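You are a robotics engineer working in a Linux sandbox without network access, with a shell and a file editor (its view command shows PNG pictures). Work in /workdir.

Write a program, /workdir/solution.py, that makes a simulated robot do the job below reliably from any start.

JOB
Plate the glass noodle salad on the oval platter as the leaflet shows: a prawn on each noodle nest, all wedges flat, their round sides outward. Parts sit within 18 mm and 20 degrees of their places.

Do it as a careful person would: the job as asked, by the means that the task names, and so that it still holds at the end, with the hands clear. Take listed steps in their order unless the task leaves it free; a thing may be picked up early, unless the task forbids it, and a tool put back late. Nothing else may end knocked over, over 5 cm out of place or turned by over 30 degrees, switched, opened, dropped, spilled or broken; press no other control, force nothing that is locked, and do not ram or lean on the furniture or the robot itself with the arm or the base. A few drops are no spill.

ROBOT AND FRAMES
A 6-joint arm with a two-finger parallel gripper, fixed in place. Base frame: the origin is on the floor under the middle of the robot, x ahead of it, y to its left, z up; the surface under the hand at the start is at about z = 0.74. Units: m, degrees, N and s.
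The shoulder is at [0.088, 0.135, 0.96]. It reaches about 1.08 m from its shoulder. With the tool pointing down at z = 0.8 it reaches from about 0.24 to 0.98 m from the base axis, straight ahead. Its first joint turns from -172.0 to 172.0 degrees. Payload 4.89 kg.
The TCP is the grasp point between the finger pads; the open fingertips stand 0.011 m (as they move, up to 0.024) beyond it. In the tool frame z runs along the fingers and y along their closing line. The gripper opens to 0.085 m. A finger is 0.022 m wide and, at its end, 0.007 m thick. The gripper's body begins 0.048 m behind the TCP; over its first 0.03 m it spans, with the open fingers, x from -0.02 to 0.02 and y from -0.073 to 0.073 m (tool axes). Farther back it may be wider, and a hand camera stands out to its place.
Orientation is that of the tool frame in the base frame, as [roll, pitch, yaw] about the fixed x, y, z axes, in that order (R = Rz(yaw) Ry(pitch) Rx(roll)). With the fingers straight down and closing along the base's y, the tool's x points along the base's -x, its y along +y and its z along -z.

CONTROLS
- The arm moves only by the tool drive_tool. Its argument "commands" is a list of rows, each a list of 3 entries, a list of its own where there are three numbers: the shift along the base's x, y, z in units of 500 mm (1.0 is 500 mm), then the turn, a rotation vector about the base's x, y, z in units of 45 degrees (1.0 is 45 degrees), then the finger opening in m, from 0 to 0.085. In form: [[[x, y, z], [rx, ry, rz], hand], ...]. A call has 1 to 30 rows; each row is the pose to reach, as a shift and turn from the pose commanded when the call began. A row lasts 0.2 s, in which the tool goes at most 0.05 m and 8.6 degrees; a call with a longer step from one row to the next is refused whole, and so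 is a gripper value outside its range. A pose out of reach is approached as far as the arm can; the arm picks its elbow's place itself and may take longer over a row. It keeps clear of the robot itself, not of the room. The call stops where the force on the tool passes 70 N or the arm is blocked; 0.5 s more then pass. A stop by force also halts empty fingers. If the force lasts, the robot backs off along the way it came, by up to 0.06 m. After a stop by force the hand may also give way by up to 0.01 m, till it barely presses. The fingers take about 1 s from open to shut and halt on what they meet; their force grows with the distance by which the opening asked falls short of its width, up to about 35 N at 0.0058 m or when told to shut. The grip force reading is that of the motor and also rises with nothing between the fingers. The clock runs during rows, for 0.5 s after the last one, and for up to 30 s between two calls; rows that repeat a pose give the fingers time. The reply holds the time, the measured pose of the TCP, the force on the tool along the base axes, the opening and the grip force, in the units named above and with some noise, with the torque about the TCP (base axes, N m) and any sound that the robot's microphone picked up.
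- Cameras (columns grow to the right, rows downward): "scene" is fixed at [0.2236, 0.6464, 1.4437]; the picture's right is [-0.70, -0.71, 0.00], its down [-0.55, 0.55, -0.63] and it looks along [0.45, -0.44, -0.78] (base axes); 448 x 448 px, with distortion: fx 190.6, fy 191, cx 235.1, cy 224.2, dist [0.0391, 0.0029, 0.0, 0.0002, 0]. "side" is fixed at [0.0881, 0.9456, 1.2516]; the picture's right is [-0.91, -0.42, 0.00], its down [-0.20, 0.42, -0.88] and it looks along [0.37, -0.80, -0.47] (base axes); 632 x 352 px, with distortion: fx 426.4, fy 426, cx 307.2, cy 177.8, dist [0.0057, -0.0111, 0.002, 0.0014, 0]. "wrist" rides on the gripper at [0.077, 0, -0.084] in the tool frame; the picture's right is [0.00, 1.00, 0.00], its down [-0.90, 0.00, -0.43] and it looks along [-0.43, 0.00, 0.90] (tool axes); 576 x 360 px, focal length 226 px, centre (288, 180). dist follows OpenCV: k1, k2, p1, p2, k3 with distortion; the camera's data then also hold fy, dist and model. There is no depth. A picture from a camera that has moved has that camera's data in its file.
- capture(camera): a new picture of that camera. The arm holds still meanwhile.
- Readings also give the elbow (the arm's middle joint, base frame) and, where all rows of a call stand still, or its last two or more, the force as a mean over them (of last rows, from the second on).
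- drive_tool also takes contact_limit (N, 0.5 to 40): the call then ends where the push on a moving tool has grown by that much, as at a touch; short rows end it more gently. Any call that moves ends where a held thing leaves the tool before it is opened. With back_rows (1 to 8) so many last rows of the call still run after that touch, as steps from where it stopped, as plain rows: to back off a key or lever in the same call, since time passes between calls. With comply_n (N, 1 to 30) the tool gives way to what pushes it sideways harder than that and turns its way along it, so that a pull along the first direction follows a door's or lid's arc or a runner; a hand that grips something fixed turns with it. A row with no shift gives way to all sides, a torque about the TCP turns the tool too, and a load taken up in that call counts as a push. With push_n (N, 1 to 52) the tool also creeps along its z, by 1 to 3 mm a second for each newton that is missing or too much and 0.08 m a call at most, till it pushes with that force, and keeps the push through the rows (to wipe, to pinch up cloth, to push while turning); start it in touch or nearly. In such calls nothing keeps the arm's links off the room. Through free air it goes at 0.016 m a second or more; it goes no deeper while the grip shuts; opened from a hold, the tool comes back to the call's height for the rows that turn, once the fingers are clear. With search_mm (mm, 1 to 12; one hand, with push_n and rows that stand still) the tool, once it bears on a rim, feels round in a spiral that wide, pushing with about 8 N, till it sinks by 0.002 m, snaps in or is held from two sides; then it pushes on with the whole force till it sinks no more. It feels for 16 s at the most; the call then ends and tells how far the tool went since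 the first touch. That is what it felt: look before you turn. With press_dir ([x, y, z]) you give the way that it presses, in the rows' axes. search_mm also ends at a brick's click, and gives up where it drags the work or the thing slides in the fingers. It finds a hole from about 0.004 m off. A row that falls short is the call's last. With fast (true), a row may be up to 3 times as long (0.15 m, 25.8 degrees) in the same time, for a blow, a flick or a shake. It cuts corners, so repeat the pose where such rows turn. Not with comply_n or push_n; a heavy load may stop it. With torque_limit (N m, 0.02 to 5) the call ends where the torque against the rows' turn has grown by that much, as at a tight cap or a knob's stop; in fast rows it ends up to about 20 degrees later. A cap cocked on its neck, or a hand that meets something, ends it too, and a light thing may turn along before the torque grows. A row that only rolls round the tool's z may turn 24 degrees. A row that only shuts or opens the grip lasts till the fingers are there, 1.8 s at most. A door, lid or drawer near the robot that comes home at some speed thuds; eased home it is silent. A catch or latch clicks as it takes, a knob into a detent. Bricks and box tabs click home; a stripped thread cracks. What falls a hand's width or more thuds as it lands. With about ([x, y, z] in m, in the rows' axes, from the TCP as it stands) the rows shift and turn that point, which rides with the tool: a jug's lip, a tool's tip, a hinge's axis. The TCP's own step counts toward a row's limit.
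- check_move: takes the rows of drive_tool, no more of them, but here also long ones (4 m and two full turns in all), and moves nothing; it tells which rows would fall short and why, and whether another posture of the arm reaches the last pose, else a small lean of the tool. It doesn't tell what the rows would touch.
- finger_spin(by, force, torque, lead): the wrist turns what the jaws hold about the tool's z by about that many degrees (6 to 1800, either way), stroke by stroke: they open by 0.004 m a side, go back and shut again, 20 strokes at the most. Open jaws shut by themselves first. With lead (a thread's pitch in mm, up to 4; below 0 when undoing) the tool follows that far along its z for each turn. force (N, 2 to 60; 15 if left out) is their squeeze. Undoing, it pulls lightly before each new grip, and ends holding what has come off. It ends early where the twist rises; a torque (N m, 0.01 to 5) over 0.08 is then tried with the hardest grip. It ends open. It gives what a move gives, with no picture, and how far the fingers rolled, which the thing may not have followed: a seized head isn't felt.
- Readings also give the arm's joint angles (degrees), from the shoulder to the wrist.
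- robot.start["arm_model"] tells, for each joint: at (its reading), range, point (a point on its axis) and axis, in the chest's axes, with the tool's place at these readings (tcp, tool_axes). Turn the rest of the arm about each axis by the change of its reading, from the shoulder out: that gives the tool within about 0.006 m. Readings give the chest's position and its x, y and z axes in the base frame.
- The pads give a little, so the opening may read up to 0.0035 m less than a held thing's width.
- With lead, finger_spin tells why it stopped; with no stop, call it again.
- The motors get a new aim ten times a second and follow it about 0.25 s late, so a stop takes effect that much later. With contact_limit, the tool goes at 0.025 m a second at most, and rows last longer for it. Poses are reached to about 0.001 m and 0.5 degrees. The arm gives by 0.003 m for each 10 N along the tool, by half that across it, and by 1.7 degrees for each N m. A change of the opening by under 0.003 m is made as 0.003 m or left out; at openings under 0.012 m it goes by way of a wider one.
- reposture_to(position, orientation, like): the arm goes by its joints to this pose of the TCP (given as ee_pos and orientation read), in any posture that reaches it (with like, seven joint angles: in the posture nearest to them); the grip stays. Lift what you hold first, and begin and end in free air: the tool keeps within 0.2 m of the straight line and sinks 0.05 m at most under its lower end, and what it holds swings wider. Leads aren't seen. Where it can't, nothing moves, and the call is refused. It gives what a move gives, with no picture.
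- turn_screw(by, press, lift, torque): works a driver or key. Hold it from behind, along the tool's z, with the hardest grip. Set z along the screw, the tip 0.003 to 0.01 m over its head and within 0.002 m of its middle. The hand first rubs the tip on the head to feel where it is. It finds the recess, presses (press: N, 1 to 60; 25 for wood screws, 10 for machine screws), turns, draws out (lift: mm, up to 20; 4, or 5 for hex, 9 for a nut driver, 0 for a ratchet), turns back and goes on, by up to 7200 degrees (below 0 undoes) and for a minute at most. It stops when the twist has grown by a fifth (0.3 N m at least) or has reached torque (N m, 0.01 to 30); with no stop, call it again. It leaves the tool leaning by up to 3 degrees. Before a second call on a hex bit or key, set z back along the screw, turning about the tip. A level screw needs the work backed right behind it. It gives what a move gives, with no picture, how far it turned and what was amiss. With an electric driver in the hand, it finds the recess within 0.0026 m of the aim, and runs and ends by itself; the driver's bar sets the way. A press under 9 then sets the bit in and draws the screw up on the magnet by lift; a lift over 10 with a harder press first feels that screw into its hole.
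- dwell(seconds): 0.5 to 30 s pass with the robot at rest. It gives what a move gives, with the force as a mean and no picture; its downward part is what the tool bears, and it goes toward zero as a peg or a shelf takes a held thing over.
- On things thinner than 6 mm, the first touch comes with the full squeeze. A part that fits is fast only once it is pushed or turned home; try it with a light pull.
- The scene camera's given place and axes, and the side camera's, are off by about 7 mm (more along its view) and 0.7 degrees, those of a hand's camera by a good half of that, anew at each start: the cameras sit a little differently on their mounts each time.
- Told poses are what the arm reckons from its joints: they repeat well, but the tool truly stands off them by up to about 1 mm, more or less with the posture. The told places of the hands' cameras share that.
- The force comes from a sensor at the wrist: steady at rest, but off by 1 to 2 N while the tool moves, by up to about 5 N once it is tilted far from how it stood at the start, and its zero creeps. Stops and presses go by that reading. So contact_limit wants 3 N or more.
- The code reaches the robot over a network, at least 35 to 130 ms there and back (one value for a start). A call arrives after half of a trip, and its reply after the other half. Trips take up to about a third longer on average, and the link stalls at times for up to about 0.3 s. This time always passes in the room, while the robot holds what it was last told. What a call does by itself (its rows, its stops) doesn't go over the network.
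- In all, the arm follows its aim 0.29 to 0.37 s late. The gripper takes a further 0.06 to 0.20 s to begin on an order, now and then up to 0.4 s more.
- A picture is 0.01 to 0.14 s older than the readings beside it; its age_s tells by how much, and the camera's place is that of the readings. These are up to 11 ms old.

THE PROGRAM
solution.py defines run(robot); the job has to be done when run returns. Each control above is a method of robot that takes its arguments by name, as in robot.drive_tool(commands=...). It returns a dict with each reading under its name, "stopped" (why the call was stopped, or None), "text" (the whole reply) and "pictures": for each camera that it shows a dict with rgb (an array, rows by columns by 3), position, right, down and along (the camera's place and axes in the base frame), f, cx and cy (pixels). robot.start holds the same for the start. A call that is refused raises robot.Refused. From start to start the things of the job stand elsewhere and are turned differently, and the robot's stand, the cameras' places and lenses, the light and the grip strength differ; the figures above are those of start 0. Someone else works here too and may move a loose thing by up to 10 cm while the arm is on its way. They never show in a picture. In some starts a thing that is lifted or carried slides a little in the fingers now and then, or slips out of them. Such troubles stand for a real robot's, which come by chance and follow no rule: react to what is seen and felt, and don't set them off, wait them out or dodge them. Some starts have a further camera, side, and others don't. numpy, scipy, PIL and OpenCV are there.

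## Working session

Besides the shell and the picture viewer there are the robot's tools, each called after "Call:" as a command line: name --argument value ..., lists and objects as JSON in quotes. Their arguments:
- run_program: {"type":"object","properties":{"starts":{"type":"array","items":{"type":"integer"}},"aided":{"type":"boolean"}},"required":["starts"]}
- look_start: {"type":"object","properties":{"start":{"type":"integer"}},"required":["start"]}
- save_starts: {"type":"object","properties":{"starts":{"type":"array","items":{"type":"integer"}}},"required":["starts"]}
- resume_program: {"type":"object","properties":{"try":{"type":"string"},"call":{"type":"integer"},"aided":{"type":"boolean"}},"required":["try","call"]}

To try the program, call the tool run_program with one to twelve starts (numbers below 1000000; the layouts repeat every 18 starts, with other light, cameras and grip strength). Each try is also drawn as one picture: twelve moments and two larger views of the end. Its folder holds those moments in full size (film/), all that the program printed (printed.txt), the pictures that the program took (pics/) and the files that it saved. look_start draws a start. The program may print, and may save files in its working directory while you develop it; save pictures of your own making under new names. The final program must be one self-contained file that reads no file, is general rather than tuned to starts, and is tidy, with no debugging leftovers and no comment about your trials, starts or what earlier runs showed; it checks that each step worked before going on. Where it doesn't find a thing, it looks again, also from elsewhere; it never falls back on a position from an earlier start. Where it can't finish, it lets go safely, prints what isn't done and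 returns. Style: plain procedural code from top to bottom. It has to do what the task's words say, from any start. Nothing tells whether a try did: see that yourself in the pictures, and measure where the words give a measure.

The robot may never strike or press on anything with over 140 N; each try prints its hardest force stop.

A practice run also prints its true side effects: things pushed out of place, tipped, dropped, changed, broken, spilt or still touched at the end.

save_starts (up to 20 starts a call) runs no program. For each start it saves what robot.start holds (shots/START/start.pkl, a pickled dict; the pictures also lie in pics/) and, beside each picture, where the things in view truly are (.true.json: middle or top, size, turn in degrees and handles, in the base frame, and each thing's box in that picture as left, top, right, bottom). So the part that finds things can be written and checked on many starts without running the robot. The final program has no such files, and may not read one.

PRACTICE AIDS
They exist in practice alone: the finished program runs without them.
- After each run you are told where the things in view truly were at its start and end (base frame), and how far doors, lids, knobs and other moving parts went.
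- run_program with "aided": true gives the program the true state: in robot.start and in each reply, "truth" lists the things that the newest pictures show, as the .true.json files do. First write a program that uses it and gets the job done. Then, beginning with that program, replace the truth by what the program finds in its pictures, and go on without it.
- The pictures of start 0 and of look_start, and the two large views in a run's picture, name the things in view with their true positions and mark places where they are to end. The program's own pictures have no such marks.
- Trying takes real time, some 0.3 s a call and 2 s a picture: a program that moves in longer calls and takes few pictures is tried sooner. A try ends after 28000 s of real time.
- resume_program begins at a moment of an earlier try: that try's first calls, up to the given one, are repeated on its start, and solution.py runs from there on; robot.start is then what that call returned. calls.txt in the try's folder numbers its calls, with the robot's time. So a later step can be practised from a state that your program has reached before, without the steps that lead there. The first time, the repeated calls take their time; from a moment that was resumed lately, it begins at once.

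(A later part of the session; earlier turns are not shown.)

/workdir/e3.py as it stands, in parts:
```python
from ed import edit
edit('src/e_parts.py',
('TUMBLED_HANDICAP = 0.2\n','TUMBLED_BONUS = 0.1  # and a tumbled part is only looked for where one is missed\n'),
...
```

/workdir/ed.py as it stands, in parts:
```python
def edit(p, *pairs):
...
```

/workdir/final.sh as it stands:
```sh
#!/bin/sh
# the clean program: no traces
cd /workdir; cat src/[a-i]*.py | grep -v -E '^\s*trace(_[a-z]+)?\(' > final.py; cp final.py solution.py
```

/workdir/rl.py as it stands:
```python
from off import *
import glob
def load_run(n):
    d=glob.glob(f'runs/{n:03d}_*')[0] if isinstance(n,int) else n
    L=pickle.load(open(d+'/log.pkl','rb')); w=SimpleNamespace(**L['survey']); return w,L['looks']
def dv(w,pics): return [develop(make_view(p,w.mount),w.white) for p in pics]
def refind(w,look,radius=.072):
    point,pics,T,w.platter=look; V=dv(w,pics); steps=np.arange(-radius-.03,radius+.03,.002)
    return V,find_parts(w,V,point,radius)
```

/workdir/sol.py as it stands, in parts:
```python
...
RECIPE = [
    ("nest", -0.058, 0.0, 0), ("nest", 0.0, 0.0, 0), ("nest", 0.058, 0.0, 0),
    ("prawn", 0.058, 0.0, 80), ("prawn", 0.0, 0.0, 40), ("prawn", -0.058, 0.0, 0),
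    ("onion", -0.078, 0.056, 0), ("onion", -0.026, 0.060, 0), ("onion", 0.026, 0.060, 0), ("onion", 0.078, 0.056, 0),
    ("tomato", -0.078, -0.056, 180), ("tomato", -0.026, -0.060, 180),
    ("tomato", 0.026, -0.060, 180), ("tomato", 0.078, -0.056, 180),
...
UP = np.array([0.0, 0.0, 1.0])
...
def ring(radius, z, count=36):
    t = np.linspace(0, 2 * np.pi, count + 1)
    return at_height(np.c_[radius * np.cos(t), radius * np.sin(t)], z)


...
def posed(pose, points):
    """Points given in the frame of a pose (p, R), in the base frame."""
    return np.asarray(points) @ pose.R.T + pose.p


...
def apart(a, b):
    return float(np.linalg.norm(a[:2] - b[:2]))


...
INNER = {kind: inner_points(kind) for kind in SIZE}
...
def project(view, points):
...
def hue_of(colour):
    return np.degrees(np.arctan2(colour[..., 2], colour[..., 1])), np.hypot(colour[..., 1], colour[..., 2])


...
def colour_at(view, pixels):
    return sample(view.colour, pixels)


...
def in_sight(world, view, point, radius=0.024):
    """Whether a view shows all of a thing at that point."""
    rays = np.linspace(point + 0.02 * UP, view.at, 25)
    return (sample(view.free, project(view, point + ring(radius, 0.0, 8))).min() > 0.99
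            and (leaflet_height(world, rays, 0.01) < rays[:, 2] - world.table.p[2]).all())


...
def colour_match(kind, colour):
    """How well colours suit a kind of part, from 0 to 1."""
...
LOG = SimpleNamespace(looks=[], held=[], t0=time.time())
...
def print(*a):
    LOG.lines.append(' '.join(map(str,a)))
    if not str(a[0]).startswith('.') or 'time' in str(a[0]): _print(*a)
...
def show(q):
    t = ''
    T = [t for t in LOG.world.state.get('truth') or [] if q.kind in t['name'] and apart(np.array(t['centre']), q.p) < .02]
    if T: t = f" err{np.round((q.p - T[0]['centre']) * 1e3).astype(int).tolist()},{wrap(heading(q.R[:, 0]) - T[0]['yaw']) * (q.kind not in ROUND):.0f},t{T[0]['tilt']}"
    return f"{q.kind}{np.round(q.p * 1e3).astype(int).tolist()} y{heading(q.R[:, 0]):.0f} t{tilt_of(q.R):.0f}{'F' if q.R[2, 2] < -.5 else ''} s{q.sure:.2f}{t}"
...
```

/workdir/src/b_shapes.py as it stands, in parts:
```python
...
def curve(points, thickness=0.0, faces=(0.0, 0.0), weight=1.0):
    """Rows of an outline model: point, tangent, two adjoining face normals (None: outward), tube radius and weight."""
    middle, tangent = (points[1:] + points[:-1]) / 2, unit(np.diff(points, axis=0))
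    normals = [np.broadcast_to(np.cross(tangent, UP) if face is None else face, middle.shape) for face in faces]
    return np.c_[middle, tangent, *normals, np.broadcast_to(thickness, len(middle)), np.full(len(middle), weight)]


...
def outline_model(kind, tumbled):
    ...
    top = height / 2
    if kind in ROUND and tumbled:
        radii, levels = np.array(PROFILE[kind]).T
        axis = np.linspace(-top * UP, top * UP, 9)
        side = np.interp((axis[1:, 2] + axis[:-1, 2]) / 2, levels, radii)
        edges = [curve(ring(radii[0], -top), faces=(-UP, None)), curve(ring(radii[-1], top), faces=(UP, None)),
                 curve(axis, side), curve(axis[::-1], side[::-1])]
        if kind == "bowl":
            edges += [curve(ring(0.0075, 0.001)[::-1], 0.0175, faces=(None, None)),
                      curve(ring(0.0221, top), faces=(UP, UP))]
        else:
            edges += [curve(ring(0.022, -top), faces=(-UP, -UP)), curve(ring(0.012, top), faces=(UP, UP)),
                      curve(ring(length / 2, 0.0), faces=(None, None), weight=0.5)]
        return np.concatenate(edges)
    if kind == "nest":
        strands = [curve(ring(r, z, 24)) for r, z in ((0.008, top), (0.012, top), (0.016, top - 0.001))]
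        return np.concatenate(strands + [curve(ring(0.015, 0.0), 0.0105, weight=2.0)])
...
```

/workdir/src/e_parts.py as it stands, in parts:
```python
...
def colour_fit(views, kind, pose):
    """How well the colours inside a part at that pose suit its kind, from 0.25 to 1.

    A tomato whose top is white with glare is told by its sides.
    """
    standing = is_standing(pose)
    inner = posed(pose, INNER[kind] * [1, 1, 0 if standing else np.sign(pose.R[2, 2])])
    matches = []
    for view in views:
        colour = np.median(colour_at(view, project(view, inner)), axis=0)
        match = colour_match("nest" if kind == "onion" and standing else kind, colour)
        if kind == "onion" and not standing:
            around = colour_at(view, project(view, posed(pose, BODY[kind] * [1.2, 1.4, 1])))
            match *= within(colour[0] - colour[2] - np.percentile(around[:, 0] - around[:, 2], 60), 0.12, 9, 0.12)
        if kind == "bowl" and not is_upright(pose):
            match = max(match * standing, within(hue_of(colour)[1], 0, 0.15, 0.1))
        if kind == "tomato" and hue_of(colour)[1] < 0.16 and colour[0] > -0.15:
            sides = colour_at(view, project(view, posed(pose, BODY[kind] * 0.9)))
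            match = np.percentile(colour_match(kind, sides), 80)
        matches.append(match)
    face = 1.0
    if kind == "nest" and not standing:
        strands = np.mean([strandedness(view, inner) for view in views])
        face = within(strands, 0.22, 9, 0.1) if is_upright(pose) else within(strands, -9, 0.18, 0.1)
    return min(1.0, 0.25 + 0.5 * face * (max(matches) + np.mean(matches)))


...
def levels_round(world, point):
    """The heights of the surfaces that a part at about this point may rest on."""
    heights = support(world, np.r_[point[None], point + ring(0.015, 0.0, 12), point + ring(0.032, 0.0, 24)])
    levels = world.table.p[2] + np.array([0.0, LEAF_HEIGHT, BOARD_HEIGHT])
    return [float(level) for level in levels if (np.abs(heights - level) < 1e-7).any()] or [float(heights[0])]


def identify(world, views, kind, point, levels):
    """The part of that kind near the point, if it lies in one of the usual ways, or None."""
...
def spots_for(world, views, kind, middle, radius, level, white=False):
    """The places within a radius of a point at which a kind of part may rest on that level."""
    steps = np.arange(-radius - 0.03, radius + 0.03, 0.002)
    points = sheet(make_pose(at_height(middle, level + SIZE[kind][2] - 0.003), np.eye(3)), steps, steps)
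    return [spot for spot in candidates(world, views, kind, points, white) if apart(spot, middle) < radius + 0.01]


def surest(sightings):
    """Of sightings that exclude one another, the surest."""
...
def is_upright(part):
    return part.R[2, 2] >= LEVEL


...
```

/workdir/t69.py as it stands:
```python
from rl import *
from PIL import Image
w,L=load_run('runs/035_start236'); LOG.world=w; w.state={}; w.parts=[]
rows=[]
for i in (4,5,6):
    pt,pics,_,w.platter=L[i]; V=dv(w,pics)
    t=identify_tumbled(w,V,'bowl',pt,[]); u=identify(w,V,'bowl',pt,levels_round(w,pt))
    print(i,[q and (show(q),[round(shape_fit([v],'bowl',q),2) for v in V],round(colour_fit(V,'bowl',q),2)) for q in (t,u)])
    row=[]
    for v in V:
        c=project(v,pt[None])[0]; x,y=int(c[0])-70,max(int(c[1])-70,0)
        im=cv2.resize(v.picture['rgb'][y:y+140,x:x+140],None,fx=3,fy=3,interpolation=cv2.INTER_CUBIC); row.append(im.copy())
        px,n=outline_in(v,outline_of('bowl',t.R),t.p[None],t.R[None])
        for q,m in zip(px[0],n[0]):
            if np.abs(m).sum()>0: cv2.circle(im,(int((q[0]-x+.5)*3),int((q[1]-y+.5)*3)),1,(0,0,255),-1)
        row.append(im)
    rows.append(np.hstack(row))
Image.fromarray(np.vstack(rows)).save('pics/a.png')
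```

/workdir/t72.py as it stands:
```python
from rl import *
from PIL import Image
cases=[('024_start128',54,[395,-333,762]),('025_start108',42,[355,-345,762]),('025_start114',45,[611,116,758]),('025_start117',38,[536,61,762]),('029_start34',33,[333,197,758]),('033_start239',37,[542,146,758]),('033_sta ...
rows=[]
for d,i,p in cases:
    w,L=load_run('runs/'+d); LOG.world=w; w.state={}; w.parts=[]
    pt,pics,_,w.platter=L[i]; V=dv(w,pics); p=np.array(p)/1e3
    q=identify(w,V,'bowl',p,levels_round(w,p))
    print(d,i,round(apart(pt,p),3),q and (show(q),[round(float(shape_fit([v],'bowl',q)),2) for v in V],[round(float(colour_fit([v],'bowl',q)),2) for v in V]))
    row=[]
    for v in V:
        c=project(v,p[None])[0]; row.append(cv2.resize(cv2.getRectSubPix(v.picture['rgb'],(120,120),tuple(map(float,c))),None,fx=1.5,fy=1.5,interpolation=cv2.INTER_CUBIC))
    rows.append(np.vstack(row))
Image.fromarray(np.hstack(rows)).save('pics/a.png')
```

View /workdir/pics/a.png

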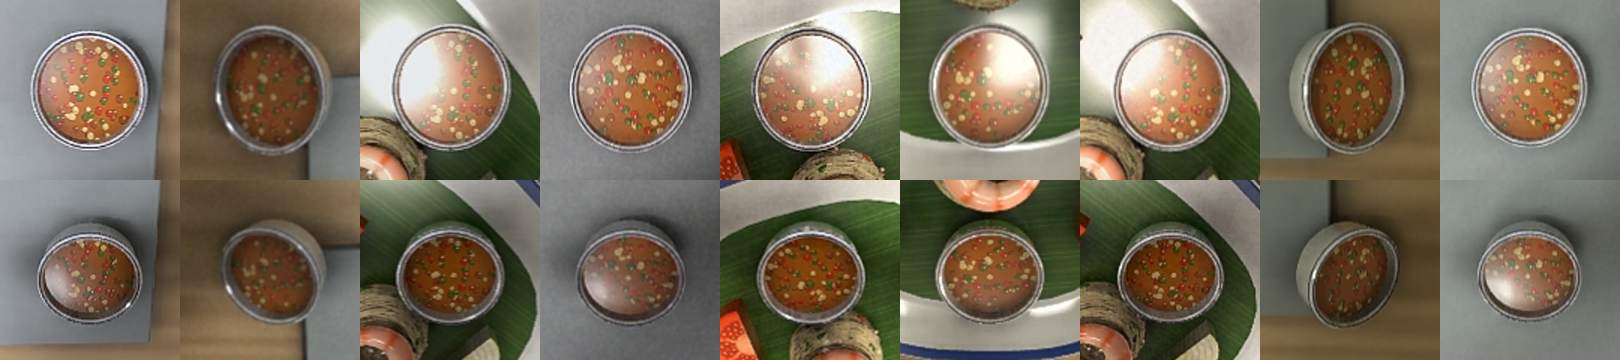

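```bash
cd /workdir && export OMP_NUM_THREADS=1 OPENBLAS_NUM_THREADS=1; cat > t73.py <<'EOF'
from rl import *
cases=[('024_start128',54,[395,-333,762]),('025_start114',45,[611,116,758]),('025_start117',38,[536,61,762]),('029_start34',33,[333,197,758]),('033_start239',37,[542,146,758]),('033_start240',35,[611,118,758]),('033_start243',34,[534,60,762])]
inner2=np.r_[ring(.007,.008,12),ring(.014,.008,20),ring(.018,.008,28)]
def stats(v,p):
    out=[]
    for I in (INNER['bowl'],inner2):
        c=colour_at(v,project(v,p+I)); h,s=hue_of(np.median(c,axis=0)); m=colour_match('bowl',c)
        out.append((round(float(h)),round(float(s),2),np.round(np.percentile(m,[50,70,80]),2).tolist()))
    return out
for d,i,p in cases:
    w,L=load_run('runs/'+d); pt,pics,_,w.platter=L[i]; V=dv(w,pics); p=np.array(p)/1e3
    for v in V: print(d,stats(v,p))
print('false')
for d in ('033_start239','033_start240','033_start243','025_start114'):
    w,L=load_run('runs/'+d); pt,pics,_,w.platter=L[-3]; V=dv(w,pics)
    for st in RECIPE[:3]+RECIPE[10:12]:
        p=posed(w.platter,[st[1],st[2],.013 if st[0]=='tomato' else .025])
        for v in V:
            if in_sight(w,v,p): print(d,st[0],stats(v,p))
EOF
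python3 t73.py
```

```text
024_start128 [(51, 0.6, [0.1, 1.0, 1.0]), (51, 0.59, [0.1, 1.0, 1.0])]
024_start128 [(43, 0.48, [0.0, 0.46, 0.88]), (43, 0.5, [0.0, 0.8, 1.0])]
025_start114 [(46, 0.25, [0.0, 0.0, 0.0]), (45, 0.25, [0.0, 0.0, 0.05])]
025_start114 [(66, 1.5, [0.28, 0.98, 1.0]), (63, 1.34, [0.75, 1.0, 1.0])]
025_start117 [(50, 0.6, [0.2, 1.0, 1.0]), (51, 0.64, [0.43, 1.0, 1.0])]
025_start117 [(45, 0.41, [0.0, 0.04, 0.77]), (45, 0.43, [0.0, 0.3, 0.99])]
029_start34 [(37, 0.24, [0.0, 0.0, 0.0]), (39, 0.26, [0.0, 0.0, 0.02])]
029_start34 [(64, 1.38, [0.54, 0.71, 0.91]), (64, 1.38, [0.52, 0.77, 1.0])]
033_start239 [(43, 0.37, [0.0, 0.0, 0.15]), (40, 0.41, [0.0, 0.16, 0.46])]
033_start239 [(45, 0.59, [0.12, 0.88, 1.0]), (45, 0.59, [0.16, 0.88, 1.0])]
033_start240 [(41, 0.33, [0.0, 0.0, 0.0]), (42, 0.34, [0.0, 0.01, 0.25])]
033_start240 [(64, 1.36, [0.59, 1.0, 1.0]), (62, 1.27, [0.98, 1.0, 1.0])]
033_start243 [(50, 0.56, [0.0, 0.93, 1.0]), (48, 0.55, [0.01, 0.98, 1.0])]
033_start243 [(45, 0.35, [0.0, 0.02, 0.34]), (45, 0.34, [0.0, 0.05, 0.34])]
false
033_start239 nest [(40, 0.37, [0.0, 0.0, 0.0]), (37, 0.39, [0.0, 0.0, 0.0])]
033_start239 tomato [(33, 0.61, [0.0, 0.0, 0.0]), (73, 0.35, [0.0, 0.0, 0.0])]
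033_start239 tomato [(25, 0.89, [0.0, 0.0, 0.01]), (43, 0.6, [0.0, 0.0, 0.0])]
033_start240 nest [(42, 0.36, [0.0, 0.0, 0.0]), (37, 0.4, [0.0, 0.0, 0.0])]
033_start240 nest [(44, 0.33, [0.0, 0.0, 0.0]), (38, 0.38, [0.0, 0.0, 0.0])]
033_start240 nest [(45, 0.35, [0.0, 0.0, 0.0]), (39, 0.42, [0.0, 0.0, 0.0])]
033_start240 tomato [(45, 1.59, [0.94, 1.0, 1.0]), (53, 1.14, [0.31, 1.0, 1.0])]
033_start240 tomato [(31, 0.97, [0.0, 0.0, 0.0]), (45, 0.72, [0.0, 0.0, 0.0])]
033_start240 tomato [(38, 1.09, [0.18, 0.98, 1.0]), (52, 0.88, [0.0, 0.38, 1.0])]
033_start243 nest [(40, 0.36, [0.0, 0.0, 0.0]), (37, 0.41, [0.0, 0.0, 0.0])]
033_start243 tomato [(39, 0.7, [0.0, 0.0, 0.0]), (64, 0.5, [0.0, 0.0, 0.0])]
033_start243 tomato [(33, 0.67, [0.0, 0.02, 0.03]), (43, 0.55, [0.0, 0.0, 0.01])]
025_start114 nest [(48, 0.35, [0.0, 0.0, 0.0]), (37, 0.41, [0.0, 0.0, 0.0])]
025_start114 nest [(42, 0.33, [0.0, 0.0, 0.0]), (37, 0.41, [0.0, 0.0, 0.0])]
025_start114 tomato [(34, 0.86, [0.0, 0.0, 0.0]), (58, 0.59, [0.0, 0.0, 0.0])]
025_start114 tomato [(42, 0.79, [0.0, 0.0, 0.0]), (89, 0.55, [0.0, 0.0, 0.0])]
025_start114 tomato [(37, 1.16, [0.0, 0.4, 1.0]), (51, 0.87, [0.0, 0.08, 0.98])]
025_start114 tomato [(35, 0.94, [0.0, 0.0, 0.0]), (45, 0.83, [0.0, 0.0, 0.0])]
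```

```bash
cd /workdir && export OMP_NUM_THREADS=1 OPENBLAS_NUM_THREADS=1; cat > e4.py <<'EOF'
from ed import edit
edit('src/b_shapes.py',
('''curve(ring(0.0075, 0.001)[::-1], 0.0175, faces=(None, None)),''','''curve(ring(0.0075, 0.001)[::-1], 0.0175, faces=(-UP, -UP)),'''))
edit('src/e_parts.py',
('''    A tomato whose top is white with glare is told by its sides.
''','''    Under glare a tomato is told by its sides and the dressing by its darker part. An overturned bowl is white.
'''),
('''        colour = np.median(colour_at(view, project(view, inner)), axis=0)
''','''        colours = colour_at(view, project(view, inner))
        colour = np.median(colours, axis=0)
'''),
('''        if kind == "bowl" and not is_upright(pose):
''','''        if kind == "bowl" and is_upright(pose):
            match = np.percentile(colour_match(kind, colours), 80)
        if kind == "bowl" and not is_upright(pose):
'''))
EOF
python3 e4.py && ./build.sh && python3 t72.py && python3 t69.py && cat > t74.py <<'EOF'
from rl import *
import sys,re
for d in sorted(glob.glob('runs/033_*'))[int(sys.argv[1])::2]:
    w,L=load_run(d); LOG.world=w; w.state={}
    b=[q for q in w.parts if q.kind=='bowl']; w.parts=[]
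    V=dv(w,w.pictures); t=time.time()
    out=[identify(w,V,'bowl',s,levels_round(w,s)) for s in spots_for(w,V,'bowl',w.table.p,.7,w.table.p[2]+.005)]
    print(d[-3:],'stock was',[show(q) for q in b],'now',[show(q) for q in surest(out)],flush=True)
    seen=[]
    for i,(pt,pics,_,w.platter) in enumerate(L[:45]):
        V=dv(w,pics)
        out=surest([identify(w,V,'bowl',s,levels_round(w,s)) for s in spots_for(w,V,'bowl',pt,.075,w.table.p[2]+.005)])
        seen+=[(i,round(float(q.sure),2),'P' if apart(q.p,posed(w.platter,[-.115,0,0]))<.01 else 'S' if b and apart(q.p,b[0].p)<.015 else '??') for q in out]
    print('   ',seen,flush=True)
EOF
(python3 t74.py 0 > o1.txt 2>&1 & python3 t74.py 1 > o2.txt 2>&1; wait); cat o1.txt o2.txt
```

```text
024_start128 54 0.001 ('bowl[395, -333, 762] y0 t0 s1.54', [1.63, 1.45], [1.0, 1.0])
025_start108 42 0.006 ('bowl[355, -345, 762] y0 t0 s1.03', [1.17, 0.88], [1.0, 1.0])
025_start114 45 0.001 ('bowl[611, 116, 758] y0 t0 s1.60', [1.45, 1.76], [0.25, 1.0])
025_start117 38 0.001 ('bowl[536, 61, 762] y0 t0 s1.52', [1.61, 1.42], [1.0, 0.83])
029_start34 33 0.001 ('bowl[333, 197, 758] y0 t0 s1.45', [1.24, 1.65], [0.25, 1.0])
033_start239 37 0.002 ('bowl[542, 146, 758] y0 t0 s1.69', [1.7, 1.68], [0.44, 1.0])
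033_start240 35 0.001 ('bowl[611, 118, 758] y0 t0 s1.47', [1.52, 1.41], [0.25, 1.0])
033_start242 37 0.005 ('bowl[368, -329, 759] y-0 t19 s1.16', [1.29, 1.04], [1.0, 1.0])
033_start243 34 0.0 ('bowl[534, 61, 762] y0 t0 s1.60', [1.69, 1.5], [1.0, 0.42])
4 [('bowl[518, 337, 773] y-179 t58 s1.39', [np.float64(1.45), np.float64(1.14)], 1.0), ('bowl[517, 340, 762] y0 t0 s0.78', [np.float64(0.68), np.float64(0.88)], 1.0)]
5 [('bowl[517, 336, 771] y-177 t58 s1.31', [np.float64(1.25), np.float64(1.18)], 1.0), ('bowl[517, 337, 762] y0 t0 s0.99', [np.float64(0.57), np.float64(1.41)], 1.0)]
6 [('bowl[518, 330, 762] y1 t1 s1.85', [np.float64(1.71), np.float64(1.79)], 1.0), ('bowl[518, 330, 762] y0 t0 s1.72', [np.float64(1.68), np.float64(1.76)], 1.0)]
234 stock was ['bowl[356, -341, 758] y0 t3 s1.38'] now ['bowl[356, -341, 758] y0 t3 s1.38']
    [(33, 1.6, 'S'), (34, 1.64, 'P'), (37, 1.86, 'P'), (38, 1.89, 'P'), (41, 1.71, 'P')]
236 stock was ['bowl[395, -332, 762] y0 t0 s1.40'] now ['bowl[395, -332, 762] y0 t0 s1.40']
    [(32, 1.77, 'S')]
238 stock was ['bowl[716, 49, 751] y0 t0 s1.17'] now ['bowl[716, 49, 751] y0 t0 s1.17']
    [(10, 1.94, 'S'), (32, 1.88, 'S'), (33, 1.75, 'P'), (36, 1.84, 'P'), (37, 1.78, 'P')]
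240 stock was ['bowl[389, -312, 762] y0 t0 s1.46'] now ['bowl[389, -312, 762] y0 t0 s1.46']
    [(34, 1.74, 'S'), (35, 1.48, 'P'), (38, 1.67, 'P'), (39, 1.78, 'P'), (40, 1.71, 'P')]
242 stock was ['bowl[368, -324, 760] y0 t11 s1.39'] now ['bowl[368, -324, 760] y0 t11 s1.39']
    [(14, 0.74, '??'), (37, 1.17, 'S'), (38, 1.65, 'P'), (39, 1.66, 'P'), (41, 0.72, '??'), (42, 1.65, 'P'), (44, 1.68, 'P')]
244 stock was ['bowl[729, 470, 752] y0 t0 s1.29'] now ['bowl[729, 470, 752] y0 t0 s1.29']
    [(36, 2.1, 'S'), (37, 1.97, 'P'), (37, 0.73, '??'), (40, 1.94, 'P'), (43, 1.72, 'P')]
235 stock was ['bowl[378, 218, 762] y0 t0 s1.41'] now ['bowl[378, 218, 762] y0 t0 s1.41']
    [(33, 1.63, 'S'), (34, 1.76, 'P'), (37, 1.83, 'P'), (42, 1.78, 'P')]
237 stock was ['bowl[564, -409, 752] y0 t0 s1.62'] now ['bowl[564, -409, 752] y0 t0 s1.62']
    [(32, 1.97, 'S'), (33, 1.81, 'P'), (38, 1.8, 'P'), (40, 0.81, '??')]
239 stock was ['bowl[683, -395, 752] y0 t0 s1.44'] now ['bowl[683, -395, 752] y0 t0 s1.44']
    [(33, 1.74, '??'), (34, 1.61, '??'), (35, 1.79, '??'), (36, 1.89, '??'), (37, 1.7, 'P'), (40, 1.68, 'P'), (41, 1.73, 'P')]
241 stock was ['bowl[407, -254, 762] y0 t0 s1.50'] now ['bowl[407, -254, 762] y0 t0 s1.50']
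    [(34, 1.8, 'S'), (35, 1.72, 'P'), (38, 1.91, 'P'), (40, 1.83, 'P')]
243 stock was ['bowl[534, 60, 762] y0 t0 s1.38'] now ['bowl[534, 60, 762] y0 t0 s1.38']
    [(34, 1.6, 'S'), (35, 1.57, 'P'), (38, 1.72, 'P'), (39, 1.67, 'P')]
245 stock was ['bowl[406, 263, 752] y0 t0 s1.53'] now ['bowl[406, 263, 752] y0 t0 s1.53']
    [(36, 1.77, 'S'), (37, 1.73, 'P'), (40, 1.77, 'P'), (41, 1.81, 'P')]
```

```bash
cd /workdir && export OMP_NUM_THREADS=1 OPENBLAS_NUM_THREADS=1; grep -n -E "bowl" runs/033_start239/trace.txt | grep -v stock | cut -c1-130 | head -12; cp -r src src_v026; ./final.sh; echo "long lines:"; awk 'length>120' solution.py; echo "trace count: $(grep -c trace solution.py)"; wc -l solution.py; python3 - <<'EOF'
import ast,re,collections
s=open('/workdir/solution.py').read(); t=ast.parse(s)
names=collections.Counter(n.id for n in ast.walk(t) if isinstance(n,ast.Name) and isinstance(n.ctx,ast.Load))
top=[n.name for n in t.body if isinstance(n,ast.FunctionDef)]+[x.id for n in t.body if isinstance(n,ast.Assign) for tg in n.targets for x in ast.walk(tg) if isinstance(x,ast.Name)]
print('unused top',[n for n in top if not names[n]])
for f in ast.walk(t):
    if isinstance(f,ast.FunctionDef):
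        st={n.id for n in ast.walk(f) if isinstance(n,ast.Name) and isinstance(n.ctx,ast.Store)}|{a.arg for a in f.args.args}
        ld={n.id for n in ast.walk(f) if isinstance(n,ast.Name) and isinstance(n.ctx,ast.Load)}
        if st-ld-{'_'}: print(f.name,st-ld-{'_'})
import builtins
defined=set(top)|set(dir(builtins))|{'SimpleNamespace','cv2','np','ndimage','CubicSpline','least_squares','linprog','Rotation'}
allst={n.id for n in ast.walk(t) if isinstance(n,ast.Name) and isinstance(n.ctx,ast.Store)}|{a.arg for n in ast.walk(t) if isinstance(n,ast.arguments) for a in n.args+[x for x in (n.vararg,n.kwarg) if x]}|{n.name for n in ast.walk(t) if isinstance(n,(ast.FunctionDef,ast.ExceptHandler))}
print('undefined',set(names)-defined-allst)
print(re.findall(r'open\(|pickle|truth',s))
EOF
python3 -c "import solution"
```

```text
228:. step ('bowl', -0.115, 0.0, 0) 1 848.2
230:. look33 bowl[764, -373, 752] y0 t0 s1.74
231:. look34 bowl[764, -373, 752] y0 t0 s1.61
232:. look35 bowl[764, -373, 752] y0 t0 s1.79
233:The bowl is not where it seemed to be.
234:. step ('bowl', -0.115, 0.0, 0) 2 870.9
235:. look36 bowl[764, -373, 752] y0 t0 s1.89
236:. plan bowl cost 1.3 width 0.0500 entry 0.0630 snug False lean 0 rel [0.0, 0.0, 0.016] goal [0.5435, 0.1459, 0.7584] 
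239:. held bowl None f39.1 []
241:. held bowl None f39.1 []
245:. look37 bowl[542, 146, 758] y0 t0 s1.20 | prawn[543, 89, 779] y-90 t0 s1.84 | onion[599, 113, 752] y-88 t0 s1.79 | tomato[488
251:. look40 prawn[543, 89, 779] y-88 t0 s1.68 | bowl[542, 145, 758] y0 t0 s1.67 | prawn[546, 29, 779] y-47 t0 s1.64 | tomato[487,
long lines:
trace count: 0
1936 solution.py
unused top ['run']
undefined set()
[]
```

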